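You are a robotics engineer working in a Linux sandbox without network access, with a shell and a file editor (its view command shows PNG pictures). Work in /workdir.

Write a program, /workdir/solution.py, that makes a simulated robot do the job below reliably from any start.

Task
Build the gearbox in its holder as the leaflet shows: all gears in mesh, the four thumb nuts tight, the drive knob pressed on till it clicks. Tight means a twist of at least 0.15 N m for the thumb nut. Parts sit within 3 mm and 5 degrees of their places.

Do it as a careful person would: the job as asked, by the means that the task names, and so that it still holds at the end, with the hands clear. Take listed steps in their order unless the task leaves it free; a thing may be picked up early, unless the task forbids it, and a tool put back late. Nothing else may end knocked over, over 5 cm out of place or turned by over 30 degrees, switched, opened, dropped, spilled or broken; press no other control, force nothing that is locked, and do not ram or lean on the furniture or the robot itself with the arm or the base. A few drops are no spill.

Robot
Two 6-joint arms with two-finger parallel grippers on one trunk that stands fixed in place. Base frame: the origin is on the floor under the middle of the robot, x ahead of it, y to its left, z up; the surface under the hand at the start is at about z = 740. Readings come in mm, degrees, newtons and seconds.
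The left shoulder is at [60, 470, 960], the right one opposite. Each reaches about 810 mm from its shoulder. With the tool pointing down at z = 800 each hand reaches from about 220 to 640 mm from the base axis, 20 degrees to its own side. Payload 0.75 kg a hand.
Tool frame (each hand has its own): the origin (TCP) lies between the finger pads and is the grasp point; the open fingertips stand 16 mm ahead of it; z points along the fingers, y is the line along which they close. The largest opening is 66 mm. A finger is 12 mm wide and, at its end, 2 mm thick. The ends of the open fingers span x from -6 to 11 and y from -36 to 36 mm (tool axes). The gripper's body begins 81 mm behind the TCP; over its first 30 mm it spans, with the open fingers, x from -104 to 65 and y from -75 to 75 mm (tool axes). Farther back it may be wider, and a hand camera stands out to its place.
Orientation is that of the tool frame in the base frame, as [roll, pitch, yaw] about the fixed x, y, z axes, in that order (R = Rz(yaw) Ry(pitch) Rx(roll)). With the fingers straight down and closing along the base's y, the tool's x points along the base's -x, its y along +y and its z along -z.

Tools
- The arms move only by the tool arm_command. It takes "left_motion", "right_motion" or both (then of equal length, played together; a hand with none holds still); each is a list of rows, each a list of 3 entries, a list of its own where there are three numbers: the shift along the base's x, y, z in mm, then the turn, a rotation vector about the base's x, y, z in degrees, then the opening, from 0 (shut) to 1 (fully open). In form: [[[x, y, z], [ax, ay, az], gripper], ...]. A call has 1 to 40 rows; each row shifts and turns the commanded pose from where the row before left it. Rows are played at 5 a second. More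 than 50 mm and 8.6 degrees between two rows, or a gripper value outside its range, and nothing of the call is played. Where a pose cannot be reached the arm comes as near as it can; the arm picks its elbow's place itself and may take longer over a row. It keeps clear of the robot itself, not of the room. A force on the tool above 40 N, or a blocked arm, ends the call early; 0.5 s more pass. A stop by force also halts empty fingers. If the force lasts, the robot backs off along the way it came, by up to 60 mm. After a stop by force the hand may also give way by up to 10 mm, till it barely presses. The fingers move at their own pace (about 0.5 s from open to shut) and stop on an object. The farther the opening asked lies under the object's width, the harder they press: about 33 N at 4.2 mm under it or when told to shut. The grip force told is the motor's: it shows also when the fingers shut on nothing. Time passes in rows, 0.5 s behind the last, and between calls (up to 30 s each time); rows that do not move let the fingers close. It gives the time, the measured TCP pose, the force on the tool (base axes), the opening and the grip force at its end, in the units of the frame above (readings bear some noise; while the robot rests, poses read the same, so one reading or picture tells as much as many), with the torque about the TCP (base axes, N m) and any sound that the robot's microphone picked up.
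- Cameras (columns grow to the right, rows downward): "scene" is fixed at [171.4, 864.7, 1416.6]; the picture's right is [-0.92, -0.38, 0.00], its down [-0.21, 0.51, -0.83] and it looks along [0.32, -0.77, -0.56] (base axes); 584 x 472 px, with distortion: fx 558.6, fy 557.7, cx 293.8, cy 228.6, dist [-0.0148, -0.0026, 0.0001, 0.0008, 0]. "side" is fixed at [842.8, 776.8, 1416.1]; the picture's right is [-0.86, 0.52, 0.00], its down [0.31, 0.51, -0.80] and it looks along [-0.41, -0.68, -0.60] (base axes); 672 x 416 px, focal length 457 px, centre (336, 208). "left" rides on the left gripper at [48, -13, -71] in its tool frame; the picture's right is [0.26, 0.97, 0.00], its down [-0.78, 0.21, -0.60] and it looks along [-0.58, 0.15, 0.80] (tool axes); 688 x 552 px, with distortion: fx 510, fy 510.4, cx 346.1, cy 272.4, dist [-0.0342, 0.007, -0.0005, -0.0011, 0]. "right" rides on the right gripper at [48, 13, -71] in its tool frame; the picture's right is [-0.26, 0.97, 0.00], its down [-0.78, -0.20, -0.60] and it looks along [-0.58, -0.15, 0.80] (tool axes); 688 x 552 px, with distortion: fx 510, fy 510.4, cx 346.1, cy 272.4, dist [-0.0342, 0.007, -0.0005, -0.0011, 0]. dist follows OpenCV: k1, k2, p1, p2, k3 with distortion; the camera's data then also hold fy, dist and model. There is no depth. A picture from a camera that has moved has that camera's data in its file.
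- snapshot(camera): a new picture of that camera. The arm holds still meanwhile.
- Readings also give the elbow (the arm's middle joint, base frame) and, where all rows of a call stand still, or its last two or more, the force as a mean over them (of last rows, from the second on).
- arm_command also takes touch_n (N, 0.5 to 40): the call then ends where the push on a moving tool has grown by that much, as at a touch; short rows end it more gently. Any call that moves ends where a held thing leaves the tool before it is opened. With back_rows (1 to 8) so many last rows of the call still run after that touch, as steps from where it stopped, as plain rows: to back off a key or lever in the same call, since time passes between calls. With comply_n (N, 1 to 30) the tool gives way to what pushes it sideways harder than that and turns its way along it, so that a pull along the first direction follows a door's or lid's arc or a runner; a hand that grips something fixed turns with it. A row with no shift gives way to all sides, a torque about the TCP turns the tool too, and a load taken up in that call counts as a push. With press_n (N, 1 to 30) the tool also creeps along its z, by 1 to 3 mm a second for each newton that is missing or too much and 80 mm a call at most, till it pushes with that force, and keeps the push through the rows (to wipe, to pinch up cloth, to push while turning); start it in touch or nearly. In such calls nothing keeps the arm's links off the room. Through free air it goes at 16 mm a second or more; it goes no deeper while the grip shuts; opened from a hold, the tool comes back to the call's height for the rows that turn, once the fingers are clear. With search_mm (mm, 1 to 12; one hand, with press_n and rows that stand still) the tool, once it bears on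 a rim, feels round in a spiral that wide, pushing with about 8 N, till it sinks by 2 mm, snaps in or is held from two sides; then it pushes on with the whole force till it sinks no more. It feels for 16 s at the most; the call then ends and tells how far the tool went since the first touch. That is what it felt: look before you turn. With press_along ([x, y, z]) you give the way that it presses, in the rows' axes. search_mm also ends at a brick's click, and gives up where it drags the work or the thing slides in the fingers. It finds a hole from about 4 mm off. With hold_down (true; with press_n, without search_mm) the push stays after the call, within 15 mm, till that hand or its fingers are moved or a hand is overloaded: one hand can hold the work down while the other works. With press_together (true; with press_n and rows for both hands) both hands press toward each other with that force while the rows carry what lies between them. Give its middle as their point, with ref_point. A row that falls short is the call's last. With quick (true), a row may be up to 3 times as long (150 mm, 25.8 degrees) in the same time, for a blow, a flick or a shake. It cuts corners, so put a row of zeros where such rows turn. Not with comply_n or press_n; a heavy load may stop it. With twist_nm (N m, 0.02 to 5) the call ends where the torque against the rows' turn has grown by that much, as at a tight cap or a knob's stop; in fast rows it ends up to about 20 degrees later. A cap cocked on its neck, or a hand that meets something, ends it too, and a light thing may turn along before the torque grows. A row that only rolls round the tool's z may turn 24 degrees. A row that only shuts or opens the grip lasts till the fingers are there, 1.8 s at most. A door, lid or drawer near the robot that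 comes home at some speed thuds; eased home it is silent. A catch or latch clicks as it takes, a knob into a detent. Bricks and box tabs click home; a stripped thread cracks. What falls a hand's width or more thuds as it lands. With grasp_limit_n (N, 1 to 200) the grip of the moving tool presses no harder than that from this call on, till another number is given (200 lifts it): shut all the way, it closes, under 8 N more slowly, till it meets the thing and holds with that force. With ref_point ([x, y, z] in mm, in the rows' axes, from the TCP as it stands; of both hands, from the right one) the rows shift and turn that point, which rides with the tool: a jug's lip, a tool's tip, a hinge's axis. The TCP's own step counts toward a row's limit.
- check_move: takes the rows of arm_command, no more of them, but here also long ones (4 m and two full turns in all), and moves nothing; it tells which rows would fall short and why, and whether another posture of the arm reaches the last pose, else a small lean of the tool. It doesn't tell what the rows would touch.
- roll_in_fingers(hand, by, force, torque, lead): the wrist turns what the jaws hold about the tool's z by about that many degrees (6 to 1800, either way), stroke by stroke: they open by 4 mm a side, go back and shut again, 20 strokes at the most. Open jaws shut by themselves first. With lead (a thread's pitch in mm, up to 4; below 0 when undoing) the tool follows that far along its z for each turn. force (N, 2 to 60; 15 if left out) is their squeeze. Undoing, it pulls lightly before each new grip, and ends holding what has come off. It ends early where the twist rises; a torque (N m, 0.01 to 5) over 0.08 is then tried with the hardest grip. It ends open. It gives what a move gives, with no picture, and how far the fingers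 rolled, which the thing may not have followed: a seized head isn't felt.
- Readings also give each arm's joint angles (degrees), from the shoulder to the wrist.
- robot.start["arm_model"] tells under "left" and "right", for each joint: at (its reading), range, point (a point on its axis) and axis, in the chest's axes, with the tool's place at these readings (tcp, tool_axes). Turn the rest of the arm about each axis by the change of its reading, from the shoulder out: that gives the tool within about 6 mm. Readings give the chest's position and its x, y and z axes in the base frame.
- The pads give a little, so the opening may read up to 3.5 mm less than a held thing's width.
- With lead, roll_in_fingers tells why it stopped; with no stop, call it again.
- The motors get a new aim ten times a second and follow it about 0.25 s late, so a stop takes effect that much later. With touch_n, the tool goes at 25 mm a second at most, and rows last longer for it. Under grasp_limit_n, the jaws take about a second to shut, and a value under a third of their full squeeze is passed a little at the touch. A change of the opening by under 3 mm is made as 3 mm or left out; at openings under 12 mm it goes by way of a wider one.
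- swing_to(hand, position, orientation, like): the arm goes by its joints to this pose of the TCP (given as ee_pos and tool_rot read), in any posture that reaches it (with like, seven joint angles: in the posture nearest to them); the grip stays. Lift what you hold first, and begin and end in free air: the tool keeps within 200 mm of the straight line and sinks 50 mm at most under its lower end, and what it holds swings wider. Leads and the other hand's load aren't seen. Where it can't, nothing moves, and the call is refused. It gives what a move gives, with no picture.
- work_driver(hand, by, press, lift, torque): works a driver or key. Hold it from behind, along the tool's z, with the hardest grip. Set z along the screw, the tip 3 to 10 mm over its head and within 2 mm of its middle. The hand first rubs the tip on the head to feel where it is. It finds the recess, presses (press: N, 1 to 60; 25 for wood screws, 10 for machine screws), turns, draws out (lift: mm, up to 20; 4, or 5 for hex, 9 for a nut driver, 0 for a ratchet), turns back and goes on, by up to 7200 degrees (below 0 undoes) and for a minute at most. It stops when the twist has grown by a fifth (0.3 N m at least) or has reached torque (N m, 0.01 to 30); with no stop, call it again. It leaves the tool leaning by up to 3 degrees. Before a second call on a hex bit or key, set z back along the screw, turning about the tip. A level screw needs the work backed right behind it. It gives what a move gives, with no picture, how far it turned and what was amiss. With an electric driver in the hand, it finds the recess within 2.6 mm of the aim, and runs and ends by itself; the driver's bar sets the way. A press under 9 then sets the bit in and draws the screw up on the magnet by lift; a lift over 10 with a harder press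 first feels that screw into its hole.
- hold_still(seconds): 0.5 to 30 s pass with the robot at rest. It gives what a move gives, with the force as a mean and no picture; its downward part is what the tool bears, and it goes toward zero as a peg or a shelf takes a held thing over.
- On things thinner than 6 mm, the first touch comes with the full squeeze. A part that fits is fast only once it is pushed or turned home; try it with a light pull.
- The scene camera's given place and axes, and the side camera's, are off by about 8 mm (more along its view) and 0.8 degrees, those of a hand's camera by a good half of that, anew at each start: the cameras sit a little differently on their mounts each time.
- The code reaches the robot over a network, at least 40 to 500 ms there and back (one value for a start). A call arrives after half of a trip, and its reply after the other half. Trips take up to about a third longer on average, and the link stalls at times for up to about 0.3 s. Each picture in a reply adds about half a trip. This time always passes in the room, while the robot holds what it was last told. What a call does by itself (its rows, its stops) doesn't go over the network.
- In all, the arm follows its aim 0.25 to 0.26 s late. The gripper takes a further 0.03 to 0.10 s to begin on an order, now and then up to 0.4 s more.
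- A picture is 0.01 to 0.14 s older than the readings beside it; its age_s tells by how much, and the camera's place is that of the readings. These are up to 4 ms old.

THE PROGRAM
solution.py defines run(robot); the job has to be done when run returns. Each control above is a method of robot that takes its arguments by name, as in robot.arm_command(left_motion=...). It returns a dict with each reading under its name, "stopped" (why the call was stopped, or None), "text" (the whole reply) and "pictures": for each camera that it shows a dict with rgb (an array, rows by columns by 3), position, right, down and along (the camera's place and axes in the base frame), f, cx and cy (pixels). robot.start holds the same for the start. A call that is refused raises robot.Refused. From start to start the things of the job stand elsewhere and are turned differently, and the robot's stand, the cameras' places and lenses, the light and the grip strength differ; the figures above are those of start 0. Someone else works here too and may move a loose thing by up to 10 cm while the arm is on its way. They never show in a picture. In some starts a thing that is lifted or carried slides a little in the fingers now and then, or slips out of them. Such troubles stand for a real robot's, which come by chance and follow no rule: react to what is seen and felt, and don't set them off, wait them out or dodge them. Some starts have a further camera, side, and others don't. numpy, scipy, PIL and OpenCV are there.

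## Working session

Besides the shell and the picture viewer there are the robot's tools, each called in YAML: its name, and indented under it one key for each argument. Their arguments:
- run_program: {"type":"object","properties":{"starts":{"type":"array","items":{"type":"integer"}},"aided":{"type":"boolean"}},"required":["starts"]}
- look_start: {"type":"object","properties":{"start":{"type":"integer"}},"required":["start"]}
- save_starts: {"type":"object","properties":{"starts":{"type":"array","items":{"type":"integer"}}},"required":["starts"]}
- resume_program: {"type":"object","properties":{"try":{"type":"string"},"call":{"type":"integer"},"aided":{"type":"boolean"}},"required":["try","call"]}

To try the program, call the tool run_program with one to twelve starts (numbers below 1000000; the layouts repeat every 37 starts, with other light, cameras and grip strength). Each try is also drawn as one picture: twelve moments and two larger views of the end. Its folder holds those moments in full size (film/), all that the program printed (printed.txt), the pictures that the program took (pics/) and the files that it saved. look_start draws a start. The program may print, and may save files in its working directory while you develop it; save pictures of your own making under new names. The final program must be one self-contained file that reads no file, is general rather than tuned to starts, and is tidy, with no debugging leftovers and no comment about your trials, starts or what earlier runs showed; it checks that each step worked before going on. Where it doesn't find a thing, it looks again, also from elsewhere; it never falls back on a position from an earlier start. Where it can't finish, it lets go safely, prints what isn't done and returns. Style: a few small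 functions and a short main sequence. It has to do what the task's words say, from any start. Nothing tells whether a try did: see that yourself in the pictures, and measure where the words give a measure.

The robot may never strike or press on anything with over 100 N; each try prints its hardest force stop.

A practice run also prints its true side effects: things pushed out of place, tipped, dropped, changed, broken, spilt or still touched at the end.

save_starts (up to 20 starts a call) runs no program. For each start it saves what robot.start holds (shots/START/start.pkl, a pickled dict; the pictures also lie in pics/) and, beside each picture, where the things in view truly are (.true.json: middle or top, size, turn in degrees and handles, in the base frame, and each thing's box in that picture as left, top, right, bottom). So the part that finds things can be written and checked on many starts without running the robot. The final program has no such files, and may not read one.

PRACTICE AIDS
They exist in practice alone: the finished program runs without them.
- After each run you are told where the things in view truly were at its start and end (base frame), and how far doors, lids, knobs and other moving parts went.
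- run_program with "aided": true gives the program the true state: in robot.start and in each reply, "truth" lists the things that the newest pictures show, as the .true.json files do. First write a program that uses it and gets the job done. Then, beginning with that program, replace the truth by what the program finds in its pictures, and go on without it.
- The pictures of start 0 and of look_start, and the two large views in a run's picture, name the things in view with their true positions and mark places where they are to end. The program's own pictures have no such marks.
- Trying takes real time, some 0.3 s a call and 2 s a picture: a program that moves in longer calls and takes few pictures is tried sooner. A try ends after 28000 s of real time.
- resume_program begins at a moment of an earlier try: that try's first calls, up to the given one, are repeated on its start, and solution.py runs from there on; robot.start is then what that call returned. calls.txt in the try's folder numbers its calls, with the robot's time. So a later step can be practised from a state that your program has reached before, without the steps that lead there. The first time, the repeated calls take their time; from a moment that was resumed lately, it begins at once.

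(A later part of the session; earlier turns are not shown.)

run_program:
  starts: [0,1,8,9,20,22,25,29,30,32]

```text
start 0: the program ran to its end; ended at 563 s after 342 calls; force stops 0; side effects: gb bearing on the floor; picture: runs/026_start0/film.png
truly, at the start (base frame, mm): output carrier middle [517.0, 428.0, 763.0], turned 114.0 degrees; middle carrier middle [524.0, 273.0, 764.0], turned 29.0 degrees; sun gear middle [545.0, -71.0, 766.0], turned -147.0 degrees; ring gear middle [414.0, 352.0, 755.0], turned -90.0 degrees; planet gear middle [535.0, -428.0, 750.0], turned -25.0 degrees; planet gear middle [599.0, -173.0, 750.0], turned -41.0 degrees; planet gear middle [352.0, 66.0, 750.0], turned 163.0 degrees; ring gear middle [653.0, 385.0, 755.0], turned 166.0 degrees; planet gear middle [505.0, -281.0, 750.0], turned 76.0 degrees; planet gear middle [406.0, 45.0, 750.0], turned -159.0 degrees; planet gear middle [353.0, -17.0, 750.0], turned 97.0 degrees; gearbox cover middle [647.0, -388.0, 753.0], turned -33.0 degrees; ball bearing middle [343.0, -316.0, 759.0], turned -95.0 degrees; thumb nut middle [432.0, 127.0, 747.0], turned -91.0 degrees; thumb nut middle [406.0, 271.0, 747.0], turned 74.0 degrees; thumb nut middle [427.0, -81.0, 747.0], turned -84.0 degrees
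truly, at the end (base frame, mm): output carrier middle [473.0, 414.0, 764.0], turned -86.0 degrees; middle carrier middle [457.0, 271.0, 765.0], turned -29.0 degrees; sun gear middle [488.0, -125.0, 750.0], turned 83.0 degrees; ring gear middle [399.0, 349.0, 755.0], turned -84.0 degrees; planet gear middle [531.0, -427.0, 750.0], turned -25.0 degrees; planet gear middle [599.0, -173.0, 750.0], turned -41.0 degrees; planet gear middle [356.0, 59.0, 750.0], turned 164.0 degrees; ring gear middle [653.0, 385.0, 755.0], turned 166.0 degrees; planet gear middle [450.0, -293.0, 750.0], turned 101.0 degrees; planet gear middle [406.0, 45.0, 750.0], turned -159.0 degrees; planet gear middle [353.0, -17.0, 750.0], turned 97.0 degrees; gearbox cover middle [652.0, -386.0, 753.0], turned -33.0 degrees; ball bearing middle [326.0, -647.0, 11.0], turned -97.0 degrees; thumb nut middle [400.0, 163.0, 747.0], turned 179.0 degrees; thumb nut middle [406.0, 271.0, 747.0], turned 74.0 degrees; thumb nut middle [427.0, -81.0, 747.0], turned -84.0 degrees

start 1: the program ran to its end; ended at 519 s after 330 calls; force stops 0; side effects: gb middle on the floor; picture: runs/026_start1/film.png
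truly, at the start (base frame, mm): output carrier middle [440.0, 319.0, 763.0], turned -68.0 degrees; middle carrier middle [399.0, 193.0, 764.0], turned 41.0 degrees; sun gear middle [317.0, 359.0, 766.0], turned -74.0 degrees; ring gear middle [395.0, 488.0, 755.0], turned 133.0 degrees; planet gear middle [301.0, -91.0, 750.0], turned 61.0 degrees; planet gear middle [346.0, -219.0, 750.0], turned 153.0 degrees; planet gear middle [291.0, 86.0, 750.0], turned 110.0 degrees; ring gear middle [597.0, 301.0, 755.0], turned 167.0 degrees; planet gear middle [523.0, -114.0, 750.0], turned -68.0 degrees; planet gear middle [525.0, -301.0, 750.0], turned 118.0 degrees; planet gear middle [324.0, -405.0, 750.0], turned 65.0 degrees; gearbox cover middle [608.0, -82.0, 753.0], turned 81.0 degrees; ball bearing middle [374.0, -283.0, 759.0], turned -79.0 degrees; thumb nut middle [328.0, 284.0, 747.0], turned 123.0 degrees; thumb nut middle [357.0, -3.0, 747.0], turned 25.0 degrees; thumb nut middle [487.0, 164.0, 747.0], turned 175.0 degrees
truly, at the end (base frame, mm): output carrier middle [288.0, 403.0, 764.0], turned -176.0 degrees; middle carrier middle [39.0, 180.0, 71.0], turned -165.0 degrees; sun gear middle [271.0, 369.0, 766.0], turned -14.0 degrees; ring gear middle [368.0, 456.0, 755.0], turned 158.0 degrees; planet gear middle [295.0, -100.0, 750.0], turned 61.0 degrees; planet gear middle [348.0, -222.0, 750.0], turned 154.0 degrees; planet gear middle [285.0, 99.0, 750.0], turned 108.0 degrees; ring gear middle [597.0, 301.0, 755.0], turned 167.0 degrees; planet gear middle [523.0, -114.0, 750.0], turned -68.0 degrees; planet gear middle [514.0, -306.0, 750.0], turned 117.0 degrees; planet gear middle [324.0, -405.0, 750.0], turned 65.0 degrees; gearbox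 cover middle [603.0, -83.0, 753.0], turned 81.0 degrees; ball bearing middle [421.0, -252.0, 743.0], turned 13.0 degrees; thumb nut middle [329.0, 284.0, 747.0], turned 122.0 degrees; thumb nut middle [357.0, -3.0, 747.0], turned 25.0 degrees; thumb nut middle [490.0, 163.0, 747.0], turned 174.0 degrees

start 8: the program ran to its end; ended at 673 s after 338 calls; force stops 0; side effects: gb bearing on the floor; picture: runs/026_start8/film.png
truly, at the start (base frame, mm): output carrier middle [406.0, 291.0, 763.0], turned 9.0 degrees; middle carrier middle [493.0, 232.0, 764.0], turned -13.0 degrees; sun gear middle [575.0, 294.0, 766.0], turned 83.0 degrees; ring gear middle [434.0, 512.0, 755.0], turned -136.0 degrees; planet gear middle [635.0, -156.0, 750.0], turned -11.0 degrees; planet gear middle [336.0, 34.0, 750.0], turned 106.0 degrees; planet gear middle [417.0, 185.0, 750.0], turned -1.0 degrees; ring gear middle [574.0, 427.0, 755.0], turned 147.0 degrees; planet gear middle [645.0, 168.0, 750.0], turned -94.0 degrees; planet gear middle [367.0, -104.0, 750.0], turned 49.0 degrees; planet gear middle [413.0, 72.0, 750.0], turned -85.0 degrees; gearbox cover middle [481.0, -93.0, 753.0], turned 159.0 degrees; ball bearing middle [387.0, -258.0, 759.0], turned -116.0 degrees; thumb nut middle [386.0, 383.0, 747.0], turned -102.0 degrees; thumb nut middle [416.0, -3.0, 747.0], turned 102.0 degrees; thumb nut middle [317.0, 150.0, 747.0], turned -159.0 degrees
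truly, at the end (base frame, mm): output carrier middle [457.0, 346.0, 763.0], turned 10.0 degrees; middle carrier middle [470.0, 248.0, 764.0], turned -13.0 degrees; sun gear middle [522.0, 319.0, 750.0], turned 59.0 degrees; ring gear middle [404.0, 496.0, 755.0], turned -134.0 degrees; planet gear middle [632.0, -154.0, 750.0], turned 11.0 degrees; planet gear middle [336.0, 34.0, 750.0], turned 106.0 degrees; planet gear middle [417.0, 185.0, 750.0], turned -1.0 degrees; ring gear middle [574.0, 427.0, 755.0], turned 147.0 degrees; planet gear middle [645.0, 168.0, 750.0], turned -94.0 degrees; planet gear middle [365.0, -106.0, 750.0], turned 42.0 degrees; planet gear middle [344.0, 122.0, 750.0], turned -106.0 degrees; gearbox cover middle [480.0, -99.0, 753.0], turned 158.0 degrees; ball bearing middle [-235.0, -471.0, 3.0], turned -120.0 degrees; thumb nut middle [386.0, 383.0, 747.0], turned -102.0 degrees; thumb nut middle [414.0, -2.0, 747.0], turned 101.0 degrees; thumb nut middle [317.0, 150.0, 747.0], turned -159.0 degrees

start 9: the program ran to its end; ended at 522 s after 341 calls; force stops 0; side effects: gb middle on the floor; picture: runs/026_start9/film.png
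truly, at the start (base frame, mm): output carrier middle [438.0, 229.0, 763.0], turned -84.0 degrees; middle carrier middle [336.0, 55.0, 764.0], turned -80.0 degrees; sun gear middle [539.0, 162.0, 766.0], turned 38.0 degrees; ring gear middle [388.0, 368.0, 755.0], turned 137.0 degrees; planet gear middle [327.0, -429.0, 750.0], turned 155.0 degrees; planet gear middle [621.0, -228.0, 750.0], turned -101.0 degrees; planet gear middle [371.0, -223.0, 750.0], turned 175.0 degrees; ring gear middle [569.0, 267.0, 755.0], turned -92.0 degrees; planet gear middle [422.0, 11.0, 750.0], turned 150.0 degrees; planet gear middle [424.0, -208.0, 750.0], turned 59.0 degrees; planet gear middle [396.0, -55.0, 750.0], turned 90.0 degrees; gearbox cover middle [521.0, -189.0, 753.0], turned -108.0 degrees; ball bearing middle [440.0, -310.0, 759.0], turned -71.0 degrees; thumb nut middle [456.0, -84.0, 747.0], turned 135.0 degrees; thumb nut middle [317.0, -37.0, 747.0], turned 101.0 degrees; thumb nut middle [332.0, 267.0, 747.0], turned -180.0 degrees
truly, at the end (base frame, mm):

start 20: the program ran to its end; ended at 554 s after 337 calls; force stops 0; side effects: gb nut0 is still touched; picture: runs/026_start20/film.png
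truly, at the start (base frame, mm): output carrier middle [441.0, 228.0, 763.0], turned 27.0 degrees; middle carrier middle [590.0, 276.0, 764.0], turned 64.0 degrees; sun gear middle [343.0, 14.0, 766.0], turned -107.0 degrees; ring gear middle [313.0, 320.0, 755.0], turned -46.0 degrees; planet gear middle [487.0, -128.0, 750.0], turned 43.0 degrees; planet gear middle [265.0, 174.0, 750.0], turned -31.0 degrees; planet gear middle [321.0, -168.0, 750.0], turned -151.0 degrees; ring gear middle [466.0, 330.0, 755.0], turned 89.0 degrees; planet gear middle [301.0, 63.0, 750.0], turned 174.0 degrees; planet gear middle [560.0, -344.0, 750.0], turned 176.0 degrees; planet gear middle [609.0, -60.0, 750.0], turned 129.0 degrees; gearbox cover middle [529.0, -232.0, 753.0], turned -89.0 degrees; ball bearing middle [336.0, -252.0, 759.0], turned -104.0 degrees; thumb nut middle [324.0, 114.0, 747.0], turned 97.0 degrees; thumb nut middle [603.0, 107.0, 747.0], turned 98.0 degrees; thumb nut middle [540.0, 183.0, 747.0], turned 14.0 degrees
truly, at the end (base frame, mm):

start 22: the program ran to its end; ended at 592 s after 331 calls; force stops 0; side effects: none; picture: runs/026_start22/film.png
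truly, at the start (base frame, mm): output carrier middle [405.0, 214.0, 763.0], turned -179.0 degrees; middle carrier middle [652.0, 170.0, 764.0], turned -173.0 degrees; sun gear middle [483.0, 229.0, 766.0], turned -3.0 degrees; ring gear middle [383.0, 432.0, 755.0], turned -84.0 degrees; planet gear middle [375.0, 116.0, 750.0], turned -53.0 degrees; planet gear middle [671.0, -68.0, 750.0], turned -27.0 degrees; planet gear middle [343.0, -217.0, 750.0], turned -63.0 degrees; ring gear middle [671.0, 392.0, 755.0], turned -114.0 degrees; planet gear middle [367.0, 57.0, 750.0], turned 60.0 degrees; planet gear middle [330.0, -53.0, 750.0], turned -23.0 degrees; planet gear middle [560.0, -309.0, 750.0], turned -5.0 degrees; gearbox cover middle [546.0, -121.0, 753.0], turned -75.0 degrees; ball bearing middle [389.0, -340.0, 759.0], turned -67.0 degrees; thumb nut middle [549.0, 330.0, 747.0], turned -105.0 degrees; thumb nut middle [619.0, -41.0, 747.0], turned -2.0 degrees; thumb nut middle [397.0, -127.0, 747.0], turned 81.0 degrees
truly, at the end (base frame, mm): output carrier middle [395.0, 219.0, 763.0], turned -179.0 degrees; middle carrier middle [537.0, 169.0, 765.0], turned 49.0 degrees; sun gear middle [440.0, 262.0, 750.0], turned 71.0 degrees; ring gear middle [359.0, 425.0, 755.0], turned -71.0 degrees; planet gear middle [367.0, 125.0, 750.0], turned -53.0 degrees; planet gear middle [667.0, -68.0, 750.0], turned -33.0 degrees; planet gear middle [343.0, -217.0, 750.0], turned -63.0 degrees; ring gear middle [671.0, 392.0, 755.0], turned -114.0 degrees; planet gear middle [367.0, 57.0, 750.0], turned 60.0 degrees; planet gear middle [330.0, -53.0, 750.0], turned -23.0 degrees; planet gear middle [558.0, -313.0, 750.0], turned -1.0 degrees; gearbox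 cover middle [531.0, -128.0, 753.0], turned -91.0 degrees; ball bearing middle [388.0, -341.0, 759.0], turned -68.0 degrees; thumb nut middle [549.0, 330.0, 747.0], turned -105.0 degrees; thumb nut middle [619.0, -42.0, 747.0], turned -2.0 degrees; thumb nut middle [398.0, -127.0, 747.0], turned 81.0 degrees

start 25: the program ran to its end; ended at 649 s after 343 calls; force stops 0; side effects: none; picture: runs/026_start25/film.png
truly, at the start (base frame, mm): output carrier middle [501.0, 216.0, 763.0], turned -150.0 degrees; middle carrier middle [346.0, 130.0, 764.0], turned -1.0 degrees; sun gear middle [368.0, 4.0, 766.0], turned 112.0 degrees; ring gear middle [339.0, 273.0, 755.0], turned -130.0 degrees; planet gear middle [264.0, -36.0, 750.0], turned 139.0 degrees; planet gear middle [322.0, -76.0, 750.0], turned 117.0 degrees; planet gear middle [517.0, -313.0, 750.0], turned 13.0 degrees; ring gear middle [492.0, 380.0, 755.0], turned -8.0 degrees; planet gear middle [578.0, -23.0, 750.0], turned -24.0 degrees; planet gear middle [278.0, 121.0, 750.0], turned -162.0 degrees; planet gear middle [579.0, 55.0, 750.0], turned 33.0 degrees; gearbox cover middle [526.0, -157.0, 753.0], turned 4.0 degrees; ball bearing middle [396.0, -365.0, 759.0], turned -63.0 degrees; thumb nut middle [573.0, 201.0, 747.0], turned 65.0 degrees; thumb nut middle [431.0, -119.0, 747.0], turned 41.0 degrees; thumb nut middle [588.0, 121.0, 747.0], turned 107.0 degrees
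truly, at the end (base frame, mm): output carrier middle [484.0, 227.0, 763.0], turned -149.0 degrees; middle carrier middle [289.0, 192.0, 766.0], turned 81.0 degrees; sun gear middle [367.0, 20.0, 766.0], turned 108.0 degrees; ring gear middle [339.0, 273.0, 755.0], turned -130.0 degrees; planet gear middle [248.0, -48.0, 750.0], turned 137.0 degrees; planet gear middle [322.0, -76.0, 750.0], turned 117.0 degrees; planet gear middle [517.0, -313.0, 750.0], turned 13.0 degrees; ring gear middle [459.0, 380.0, 755.0], turned -10.0 degrees; planet gear middle [542.0, -100.0, 750.0], turned 4.0 degrees; planet gear middle [278.0, 121.0, 750.0], turned -162.0 degrees; planet gear middle [569.0, 112.0, 754.0], turned 10.0 degrees; gearbox cover middle [519.0, -157.0, 753.0], turned 5.0 degrees; ball bearing middle [272.0, -474.0, 743.0], turned -39.0 degrees; thumb nut middle [573.0, 201.0, 747.0], turned 65.0 degrees; thumb nut middle [431.0, -119.0, 747.0], turned 41.0 degrees; thumb nut middle [572.0, 175.0, 747.0], turned -73.0 degrees

start 29: the program ran to its end; ended at 539 s after 334 calls; force stops 0; side effects: none; picture: runs/026_start29/film.png
truly, at the start (base frame, mm): output carrier middle [313.0, 221.0, 763.0], turned 69.0 degrees; middle carrier middle [378.0, 311.0, 764.0], turned -2.0 degrees; sun gear middle [425.0, 405.0, 766.0], turned -62.0 degrees; ring gear middle [418.0, 536.0, 755.0], turned -121.0 degrees; planet gear middle [297.0, 59.0, 750.0], turned -41.0 degrees; planet gear middle [274.0, 114.0, 750.0], turned 94.0 degrees; planet gear middle [432.0, -278.0, 750.0], turned 19.0 degrees; ring gear middle [535.0, 357.0, 755.0], turned -149.0 degrees; planet gear middle [586.0, 78.0, 750.0], turned -147.0 degrees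; planet gear middle [353.0, 32.0, 750.0], turned 56.0 degrees; planet gear middle [289.0, -153.0, 750.0], turned -84.0 degrees; gearbox cover middle [526.0, -37.0, 753.0], turned -56.0 degrees; ball bearing middle [462.0, -201.0, 759.0], turned -97.0 degrees; thumb nut middle [442.0, 286.0, 747.0], turned -6.0 degrees; thumb nut middle [623.0, 186.0, 747.0], turned 156.0 degrees; thumb nut middle [396.0, -39.0, 747.0], turned 52.0 degrees
truly, at the end (base frame, mm): output carrier middle [273.0, 235.0, 764.0], turned -116.0 degrees; middle carrier middle [284.0, 345.0, 766.0], turned 126.0 degrees; sun gear middle [311.0, 396.0, 750.0], turned -95.0 degrees; ring gear middle [418.0, 536.0, 755.0], turned -121.0 degrees; planet gear middle [297.0, 59.0, 750.0], turned -41.0 degrees; planet gear middle [274.0, 114.0, 750.0], turned 94.0 degrees; planet gear middle [345.0, -268.0, 750.0], turned 24.0 degrees; ring gear middle [539.0, 358.0, 755.0], turned -147.0 degrees; planet gear middle [586.0, 78.0, 750.0], turned -147.0 degrees; planet gear middle [346.0, 37.0, 754.0], turned 36.0 degrees; planet gear middle [284.0, -158.0, 750.0], turned -84.0 degrees; gearbox cover middle [522.0, -41.0, 753.0], turned -58.0 degrees; ball bearing middle [523.0, -195.0, 743.0], turned -81.0 degrees; thumb nut middle [312.0, 375.0, 751.0], turned 104.0 degrees; thumb nut middle [623.0, 186.0, 747.0], turned 156.0 degrees; thumb nut middle [396.0, -39.0, 747.0], turned 52.0 degrees

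start 30: the program ran to its end; ended at 567 s after 342 calls; force stops 0; side effects: gb sun on the floor; gb nut2 on the floor; picture: runs/026_start30/film.png
truly, at the start (base frame, mm): output carrier middle [302.0, 167.0, 763.0], turned -68.0 degrees; middle carrier middle [453.0, 182.0, 764.0], turned 156.0 degrees; sun gear middle [322.0, -90.0, 766.0], turned 120.0 degrees; ring gear middle [340.0, 352.0, 755.0], turned -72.0 degrees; planet gear middle [314.0, -154.0, 750.0], turned -61.0 degrees; planet gear middle [523.0, -213.0, 750.0], turned -163.0 degrees; planet gear middle [370.0, -318.0, 750.0], turned 37.0 degrees; ring gear middle [482.0, 303.0, 755.0], turned 159.0 degrees; planet gear middle [391.0, 5.0, 750.0], turned 84.0 degrees; planet gear middle [388.0, -240.0, 750.0], turned 104.0 degrees; planet gear middle [541.0, -438.0, 750.0], turned -139.0 degrees; gearbox cover middle [484.0, -125.0, 753.0], turned -11.0 degrees; ball bearing middle [306.0, -366.0, 759.0], turned -94.0 degrees; thumb nut middle [371.0, -51.0, 747.0], turned -93.0 degrees; thumb nut middle [606.0, 67.0, 747.0], turned -102.0 degrees; thumb nut middle [365.0, -185.0, 747.0], turned 132.0 degrees
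truly, at the end (base frame, mm): output carrier middle [279.0, 193.0, 764.0], turned -76.0 degrees; middle carrier middle [415.0, 208.0, 765.0], turned 163.0 degrees; sun gear middle [286.0, -322.0, 10.0], turned -92.0 degrees; ring gear middle [333.0, 343.0, 755.0], turned -57.0 degrees; planet gear middle [322.0, -162.0, 750.0], turned -43.0 degrees; planet gear middle [499.0, -191.0, 754.0], turned 118.0 degrees; planet gear middle [357.0, -335.0, 750.0], turned 26.0 degrees; ring gear middle [482.0, 303.0, 755.0], turned 159.0 degrees; planet gear middle [407.0, 10.0, 754.0], turned 116.0 degrees; planet gear middle [388.0, -240.0, 750.0], turned 104.0 degrees; planet gear middle [541.0, -438.0, 750.0], turned -139.0 degrees; gearbox cover middle [484.0, -129.0, 753.0], turned -12.0 degrees; ball bearing middle [304.0, -364.0, 759.0], turned -96.0 degrees; thumb nut middle [371.0, -51.0, 747.0], turned -93.0 degrees; thumb nut middle [606.0, 67.0, 747.0], turned -102.0 degrees; thumb nut middle [96.0, -420.0, 7.0], turned -124.0 degrees

start 32: the program ran to its end; ended at 523 s after 325 calls; force stops 0; side effects: none; picture: runs/026_start32/film.png
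truly, at the start (base frame, mm): output carrier middle [340.0, 338.0, 763.0], turned -137.0 degrees; middle carrier middle [474.0, 392.0, 764.0], turned 96.0 degrees; sun gear middle [643.0, 514.0, 766.0], turned -150.0 degrees; ring gear middle [351.0, 600.0, 755.0], turned -88.0 degrees; planet gear middle [622.0, 185.0, 750.0], turned 104.0 degrees; planet gear middle [435.0, 49.0, 750.0], turned -174.0 degrees; planet gear middle [391.0, 171.0, 750.0], turned -4.0 degrees; ring gear middle [493.0, 607.0, 755.0], turned 49.0 degrees; planet gear middle [309.0, -151.0, 750.0], turned 79.0 degrees; planet gear middle [289.0, 168.0, 750.0], turned 139.0 degrees; planet gear middle [534.0, -97.0, 750.0], turned -121.0 degrees; gearbox cover middle [581.0, -4.0, 753.0], turned -164.0 degrees; ball bearing middle [299.0, -11.0, 759.0], turned -57.0 degrees; thumb nut middle [605.0, 358.0, 747.0], turned -114.0 degrees; thumb nut middle [446.0, 461.0, 747.0], turned -96.0 degrees; thumb nut middle [578.0, 483.0, 747.0], turned 5.0 degrees
truly, at the end (base frame, mm): output carrier middle [331.0, 387.0, 764.0], turned -145.0 degrees; middle carrier middle [453.0, 446.0, 765.0], turned 132.0 degrees; sun gear middle [541.0, 537.0, 750.0], turned -89.0 degrees; ring gear middle [311.0, 605.0, 755.0], turned -114.0 degrees; planet gear middle [622.0, 185.0, 750.0], turned 104.0 degrees; planet gear middle [397.0, 86.0, 752.0], turned -175.0 degrees; planet gear middle [391.0, 171.0, 750.0], turned -4.0 degrees; ring gear middle [493.0, 607.0, 755.0], turned 49.0 degrees; planet gear middle [284.0, -190.0, 750.0], turned -146.0 degrees; planet gear middle [291.0, 168.0, 750.0], turned 140.0 degrees; planet gear middle [534.0, -97.0, 750.0], turned -121.0 degrees; gearbox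 cover middle [564.0, -15.0, 753.0], turned -163.0 degrees; ball bearing middle [310.0, -58.0, 743.0], turned 51.0 degrees; thumb nut middle [605.0, 358.0, 747.0], turned -112.0 degrees; thumb nut middle [438.0, 464.0, 747.0], turned -97.0 degrees; thumb nut middle [578.0, 483.0, 747.0], turned 5.0 degrees
```

```bash
cd /workdir/dev && cat build.sh && ./build.sh && wc -l *.py ../solution.py | tail -40
```

```text
#!/bin/bash
cd /workdir/dev; cat vis.py arm.py parts.py cell.py plan.py job.py last.py devlog.py "$@" | grep -v -E '^from (vis|arm|parts|cell|job|plan|tools|devlog) import' > ../solution.py; python3 -m py_compile ../solution.py
    29 q13.py
    32 q14.py
     9 q15.py
     6 q2.py
    16 q3.py
    16 q4.py
    17 q5.py
     5 q6.py
     8 q7.py
    27 q8.py
    10 q9.py
    24 r1.py
    23 r2.py
    18 r3.py
     9 r4.py
    19 r5.py
    17 r6.py
    13 r7.py
    14 s1.py
    49 sim.py
     7 t1.py
     8 t2.py
    19 t3.py
    10 t4.py
    11 t5.py
    22 t6.py
    16 t7.py
    33 t8.py
    88 tools.py
     4 v1.py
     3 v2.py
     9 v3.py
     8 v4.py
    15 v5.py
     5 v6.py
    10 v7.py
    11 v8.py
   271 vis.py
  1907 ../solution.py
  6245 total
```

```bash
cd /workdir/dev && cat job.py
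```

```text
from plan import *

IN_HAND, SEATED = (2, 0.8, 2, 1.5, 10, 6), (0.7, 0.7, 5, 0.7, 0.7, 10)
PIVOTS = ((0, 0), (0, 3), (0, -3), (4, 0), (-4, 0), (0, 7), (0, -7), (10, 0), (-10, 0), (20, 0), (-20, 0), (35, 0), (-35, 0))
TRIES, ASKEW = 12, 7


def persist(action, *arguments):
    """Do something, and do it anew where it meets a setback."""
    for _ in range(2):
        try:
            return action(*arguments)
        except Setback as trouble:
            print(f'Trying again: {trouble}')
    return action(*arguments)


class Load:
    """A thing in a hand."""

    def __init__(self, cell, arm, thing, held):
        self.cell, self.arm, self.thing, self.part, self.held = cell, arm, thing, thing.part, held

    @property
    def pose(self):
        return self.arm.pose @ self.held

    def tool_for(self, T):
        return T @ inv(self.held)

    def height(self, goal):
        return self.pose[2, 3] - goal[2, 3]

    def is_over(self, goal):
        return np.hypot(*(self.pose - goal)[:2, 3]) < 5 and tilt_of(inv(goal) @ self.pose) < ASKEW

    def feel(self):
        self.thing.pose = upright(self.pose)
        if self.arm.width < 0.6 * self.part.width:
            self.cell.load = None
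            self.arm.grip(self.part.width + 7)
            raise Setback('it is not in the fingers')

    def look(self):
        """See how the thing lies in the fingers now; gives the picture."""
        self.feel()
        view, prior = View(self.arm), inv(self.arm.mount) @ self.held
        pads = upright(inv(self.held) @ shift(*PAD) @ turn(y=-180))
        others = [view.fingers] + [(shape, inv(view.camera) @ T) for shape, T in self.cell.around(self.thing, self.pose)]
        guesses = [prior @ pads @ turn(y=pitch, z=yaw) @ inv(pads) for pitch, yaw in PIVOTS]
        best, share = prior, 0
        for k in range(len(guesses) + 3):
            if k == len(PIVOTS):
                guesses += [T for _, T in view.search(self.part.shape, guesses, 40, others)] + 3 * [prior]
            T, matched, _ = view.fit(self.part.shape, guesses[k], IN_HAND, others, (10, 8, 6, 4, 3, 2, 2), prior, pads)
            matched -= 0.005 * tilt_of(inv(prior) @ T)
            if matched > share + 0.02:
                best, share = T, matched
            if share > (0.72 if k > 6 else 0.84):
                break
        say('  in hand', twist(inv(pads) @ inv(prior) @ best @ pads), 'share %.2f' % share, k, 'width', self.arm.width)  # dev
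        LOG[-1].update(tag='held', fits=[(self.part.shape, best)])  # dev
        if share < 0.5:
            raise Setback('it cannot be made out in the fingers')
        self.held = self.arm.mount @ best
        return view

    def has_slid(self):
        """Whether the fingertips have crept up the thing so far that it is not held firmly."""
        return apply(inv(self.held), finger_corners(0, 1)[:4])[:, 2].min() > self.part.tips + 4

    def merit(self, T):
        """How well the hand can bring the thing to this pose."""
        tool = self.tool_for(T)
        room = room_for(self.arm, tool, hand_skin(self.part.width), self.cell.posts(self.thing, T)) + 1
        return -self.arm.strain(tool) - 8 / min(room, 8) if room > 0 else -np.inf

    def go(self, T, **options):
        self.arm.move(self.tool_for(T), **options)
        self.feel()

    def carry(self, T):
        self.cell.travel(self.arm, self.tool_for(T), hang=self.arm.pose[2, 3] - self.pose[2, 3])
        self.feel()

    def sink(self, goal, depth, guided):
        """One short step down toward the goal; gives whether it went freely."""
        before = self.height(goal)
        free = self.arm.sink(depth, self.tool_for(shift(z=before - depth) @ goal) if guided else None)
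        say('   sink %.1f' % depth, twist(inv(goal) @ self.pose), 'F %.1f' % self.arm.push, 'g' * guided)  # dev
        self.feel()
        return before - self.height(goal) > (0.25 if free else 0.55) * depth

    def wriggle(self, goal, radius):
        """Feel round the goal for the way in; gives whether it sank."""
        before = self.height(goal)
        rocking = min(np.degrees(radius / self.part.lever), 12) if self.part.period else 0
        self.arm.spiral(self.tool_for(shift(z=before) @ goal), self.held[:3, 3], radius, rocking)
        say('   spiral %.1f' % radius, twist(inv(goal) @ self.pose), 'F %.1f' % self.arm.push)  # dev
        self.feel()
        if before - self.height(goal) > 0.9:  # or was it only pushed askew in the fingers?
            self.look()
        return before - self.height(goal) > 0.9

    def lower(self, goal, floor, guided=True):
        """Feel the way down till the thing is only floor above the goal, or till it sticks for good."""
        radii = [2.8, 2.2, 1.6]
        while self.height(goal) > floor + 1:
            free = self.sink(goal, np.clip(self.height(goal) - floor, 2.5, 6 if self.height(goal) > 25 else 4.5), guided)
            while not free:
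                if self.height(goal) < floor + 1.6 or not radii:
                    return
                free = self.wriggle(goal, radii.pop())
                if not self.is_over(goal):
                    return

    def let_go(self):
        self.thing.pose, self.cell.load = upright(self.pose), None
        self.arm.grip(min(self.part.width + 7, 66))
        self.arm.move(shift(z=30) @ self.arm.pose, speed=10, settle=False)

    def set_down(self, place):
        self.carry(shift(z=12) @ place)
        self.lower(place, -0.5)
        self.let_go()
        self.thing.pose[2, 3] = TABLE


class Step:
    """How a part goes in. seats() gives the poses that will do. Heights above the seat: the entries, at which it has
    to fit the loose core and then the fixed casing; firm, below which it may be let go; and floor, where it is."""

    def __init__(self, part, seats, core=(), casing=(), firm=0.0, floor=1.5, finish=Load.let_go):
        self.part, self.seats, self.core, self.entries = part, seats, core, (*core, *casing)
        self.firm, self.floor, self.finish = firm, floor, finish

    def seats_near(self, T):
        """Each seat and how far it is turned from this pose, the nearest first."""
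        seats = [seat @ copy for seat in self.seats() for copy in self.part.copies()]
        return sorted(((abs(wrap(yaw_of(seat) - yaw_of(T))), seat) for seat in seats), key=lambda pair: pair[0])


def see(cell, view, thing, guesses, reach, spread):
    """The thing's pose if the picture shows it near one of the guesses, else None."""
    turns = (0, -8, 8) if thing.part.period else (0,)
    found = [view.match(thing.shape, [T @ turn(z=a) for a in turns], reach, spread, cell.around(thing, T)) for T in guesses]
    T, share, seen = max(found, key=lambda find: find[1] * (find[2] > 0.15))
    say('  see', thing.part.name, twist(inv(guesses[0]) @ T), 'share %.2f seen %.2f' % (share, seen))  # dev
    LOG[-1].update(tag='see'), LOG[-1].setdefault('fits', []).append((thing.shape, inv(view.camera) @ T))  # dev
    return T if share > 0.58 and seen > 0.15 else None


def take(cell, arm, thing, goals):
    """Pick a loose thing up in a grip that suits the goals; gives the load and the goal that it suits."""
    part = thing.part
    T = see(cell, cell.watch(arm, apply(thing.pose, (0, 0, part.height / 2))), thing, [thing.pose], 24, STANDING)
    if T is None or abs(T[2, 3] - thing.pose[2, 3]) > 5:
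        raise Setback('it is not where it was')
    thing.pose = upright(T)
    merit, pick, goal = choose_grip(cell, arm, thing, goals)
    if pick is None:
        raise Setback('there is no room to grip it')
    say('  grip', arm.name, 'merit %.1f lean %.0f swing %.0f' % (merit, 180 - tilt_of(pick), arm.swing(pick)), thing.pose[:3, 3])  # dev
    pads = apply(inv(thing.pose) @ pick, PAD)
    middle = pads * (0, 0, 1) if part in SMALL else pads
    opening = min(part.width + 14 + 2 * np.linalg.norm(pads - middle), 66)
    cell.travel(arm, shift(z=part.height - part.tips + 14) @ pick, opening=opening)
    arm.line_up(pick, PAD, 10, 1.3)
    arm.sink(arm.pose[2, 3] - pick[2, 3])
    say('  at pick', twist(inv(pick) @ arm.pose), 'F %.1f' % arm.push)  # dev
    arm.grip(0, grasp_limit_n=200)
    if not 0.6 * part.width < arm.width < part.width + 3:
        arm.grip(opening)
        raise Setback('the fingers do not close on it')
    held = inv(arm.pose) @ thing.pose
    cell.load = load = Load(cell, arm, thing, shift(y=-apply(held, middle)[1]) @ held)
    arm.move(shift(z=30) @ arm.pose, speed=8)
    load.look()
    return load, goal


def enter(load, step, goal, error):
    """Bring the load down from above its first entry; gives whether it got firmly in."""
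    for entry in step.entries:
        target = error @ (load.cell.on_core(goal) if entry in step.core else goal)
        load.arm.line_up(load.tool_for(shift(z=entry - 0.5) @ target), load.held[:3, 3], load.part.lever, 0.5)
        load.sink(target, load.height(target) - entry - 0.5, False)
        load.lower(target, max(entry - 4, step.floor), guided=False)
        if load.height(target) > max(entry - 2.3, step.firm) or not load.is_over(target):
            return False
    load.lower(error @ goal, step.floor)
    return load.height(error @ goal) < step.firm and load.is_over(error @ goal)


def insert(load, step, goal):
    """Carry the load over its seat and lower it in, looking again and starting anew where it sticks."""
    def seat():
        merit, T = max(((min(load.merit(shift(z=z) @ T) for z in (step.floor, above)) - angle / 12, T)
                        for angle, T in step.seats_near(goal) if angle < 50), key=lambda pair: pair[0])
        if merit == -np.inf or load.has_slid():
            raise Setback('it lies badly in the fingers')
        return T

    above = step.entries[0] + 13
    load.carry(shift(z=above) @ seat())
    load.arm.heard.clear()
    for twist_by in (0, 0, 8, -8, 0):
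        error = load.cell.register(load.look())
        goal = seat()
        if enter(load, step, goal @ turn(z=twist_by * (load.part in GEARS)), error):
            return step.finish(load)
        say('  stuck at %.1f' % load.height(goal))  # dev
        load.go(shift(z=above - load.height(goal)) @ load.pose, speed=5)
    raise Setback('it does not go in')


def is_seated(cell, arm, thing, step):
    """Look whether the thing sits in its seat; where it sits higher, its pose is noted."""
    seat = step.seats_near(thing.pose)[0][1]
    for swing in (0, 30):
        view = cell.watch(arm, apply(seat, (0, 0, thing.part.height / 2)), swing=swing)
        T = see(cell, view, thing, [shift(z=z) @ seat for z in (0, 2, 6, 11, 16, 21, *step.entries)], 12, SEATED)
        if T is not None:
            T = see(cell, view, thing, [upright(view.onto_axis(T, seat))], 2, SEATED)
        if T is not None and np.hypot(*(T - seat)[:2, 3]) < 5:
            thing.pose, thing.built = upright(T), T[2, 3] - seat[2, 3] < (4 if thing.part.radius < 20 else 2.5)
            if thing.built:
                thing.pose = upright(view.settle(T, seat))
                take_in(cell, thing, seat)
                cell.register(view)
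            return thing.built
    seek(cell, arm, thing)
    return False


def take_in(cell, thing, seat):
    """Make a seated thing part of what is known of the gearbox."""
    thing.pose[2, 3] = seat[2, 3]
    if thing.part in (RING, COVER):
        cell.casing.add(thing.shape, seat[2, 3] - PLATE)
    elif thing.part in (OUTPUT, MIDDLE, SUN):
        cell.core, thing.shape = thing, shaft_shape(32) if thing.part is SUN else carrier_shape(thing.part.posts[0, 3])
    elif thing.part is PLANET:
        count = sum(other.built and other.part is PLANET for other in cell.things)
        cell.core.shape = carrier_shape(cell.core.part.posts[0, 3], (count - 1) % 3 + 1)


def seek(cell, arm, thing):
    """Look for a thing that is not where it was: round that place first, then all over the table."""
    cell.things = [other for other in cell.things if other is not thing]
    for distance, swing in ((260, 0), (330, 30), (330, -30)):
        cell.find([cell.watch(arm, np.r_[thing.pose[:2, 3], TABLE], distance, swing)])
        if not cell.missing(thing.part):
            return
    find_all(cell)


def find_all(cell):
    for swing in (0, 7, -7):
        if any(cell.find(cell.sweep(arm, swing)) for arm in cell.arms):
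            return


def put_away(cell):
    """Set down on a free place of the table whatever a hand holds; gives whether there was something."""
    load = cell.load
    if load:
        load.feel()
        places = [shift(*place[:3, 3]) @ turn(z=yaw_of(load.pose) + a) for place in free_places(cell, load.thing)[:240:4] for a in range(-90, 91, 30)]
        hand, posts = hand_skin(load.part.width, min(load.part.width + 7, 66)), cell.posts(load.thing)
        load.set_down(best_pose(load.arm, map(load.tool_for, places), hand, posts)[1] @ load.held)
    return bool(load)


def next_pick(cell, step):
    """Arm, thing and goals for the next pick, and whether these are its seats rather than a place on the table."""
    loose = [thing for thing in cell.things if thing.part is step.part and not thing.built]
    if not loose:
        raise Unfinished(f'no {step.part.name} can be found')
    astray = [thing for thing in loose if cell.is_over_gearbox(thing.pose)]
    seats = [shift(z=step.floor) @ seat for seat in step.seats()]
    arm, thing, goals = not astray and choose_clearing(cell) or choose_way(cell, astray or loose, seats)
    return arm, thing, goals, goals is seats


def install(cell, step):
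    """Build one part in, and try anew where something goes amiss."""
    for _ in range(TRIES):
        arm, thing, goals, direct = next_pick(cell, step)
        try:
            load, goal = take(cell, arm, thing, goals)
            if not direct:
                load.set_down(goal)
                continue
            insert(load, step, goal)
            thing.built = step.part is KNOB
        except Setback as trouble:
            print(f'{thing.part.name}: {trouble}')
            budget(cell)  # dev
            if persist(put_away, cell):
                continue
        if not direct or not cell.is_over_gearbox(thing.pose):
            persist(seek, cell, arm, thing)
        elif thing.built or persist(is_seated, cell, arm, thing, step):
            mark(cell, step.part.name + ' %d' % sum(t.built and t.part is step.part for t in cell.things))  # dev
            return thing
        else:  # dev
            say('== not seated'); budget(cell)  # dev
    raise Unfinished(f'the {step.part.name} would not go in')


def planet_seat(cell, k):
    """Pose of a planet on a pin of the carrier, with its teeth in the ring's gaps."""
    x, y, z = apply(inv(cell.holder) @ cell.core.pose, (*PINS[k], cell.core.part.posts[0, 3]))
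    angle = np.degrees(np.arctan2(y, x))
    return cell.holder @ turn(z=angle) @ shift(*PINS[0], z) @ turn(z=15 - 3 * angle)


def sun_seats(cell, rise):
    """Poses of a gear amid the carrier's planets, with its teeth in their gaps."""
    T = inv(cell.holder) @ cell.core.pose
    z = T[2, 3] + cell.core.part.posts[0, 3] + rise
    return [cell.holder @ shift(z=z) @ turn(z=4 * yaw_of(T) + a) for a in range(0, 120, 30)]


def survey(cell):
    """Find the holder, learn the arms' errors on it, and find the parts."""
    for arm in cell.arms:
        cell.park(arm)
    for swing in (0, 7, -7):
        views = [view for arm in cell.arms for view in cell.sweep(arm, swing)]
        cell.holder, cell.sightings = cell.spot_holder(views), []
        if cell.holder is not None and all(cell.calibrate(arm) or cell.calibrate(arm) for arm in cell.arms[::-1]):
            say(len(cell.sightings), twist(cell.holder), np.linalg.norm(cell.adjust(), axis=1).max())  # dev
            if not cell.find(views):
                say('missing', len(cell.things))  # dev
                find_all(cell)
            say(*[(t.part.name[:3], t.pose[:2, 3].round().astype(int).tolist()) for t in cell.things])  # dev
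            mark(cell, 'survey')  # dev
            return
    raise Unfinished('the holder cannot be made out')
```

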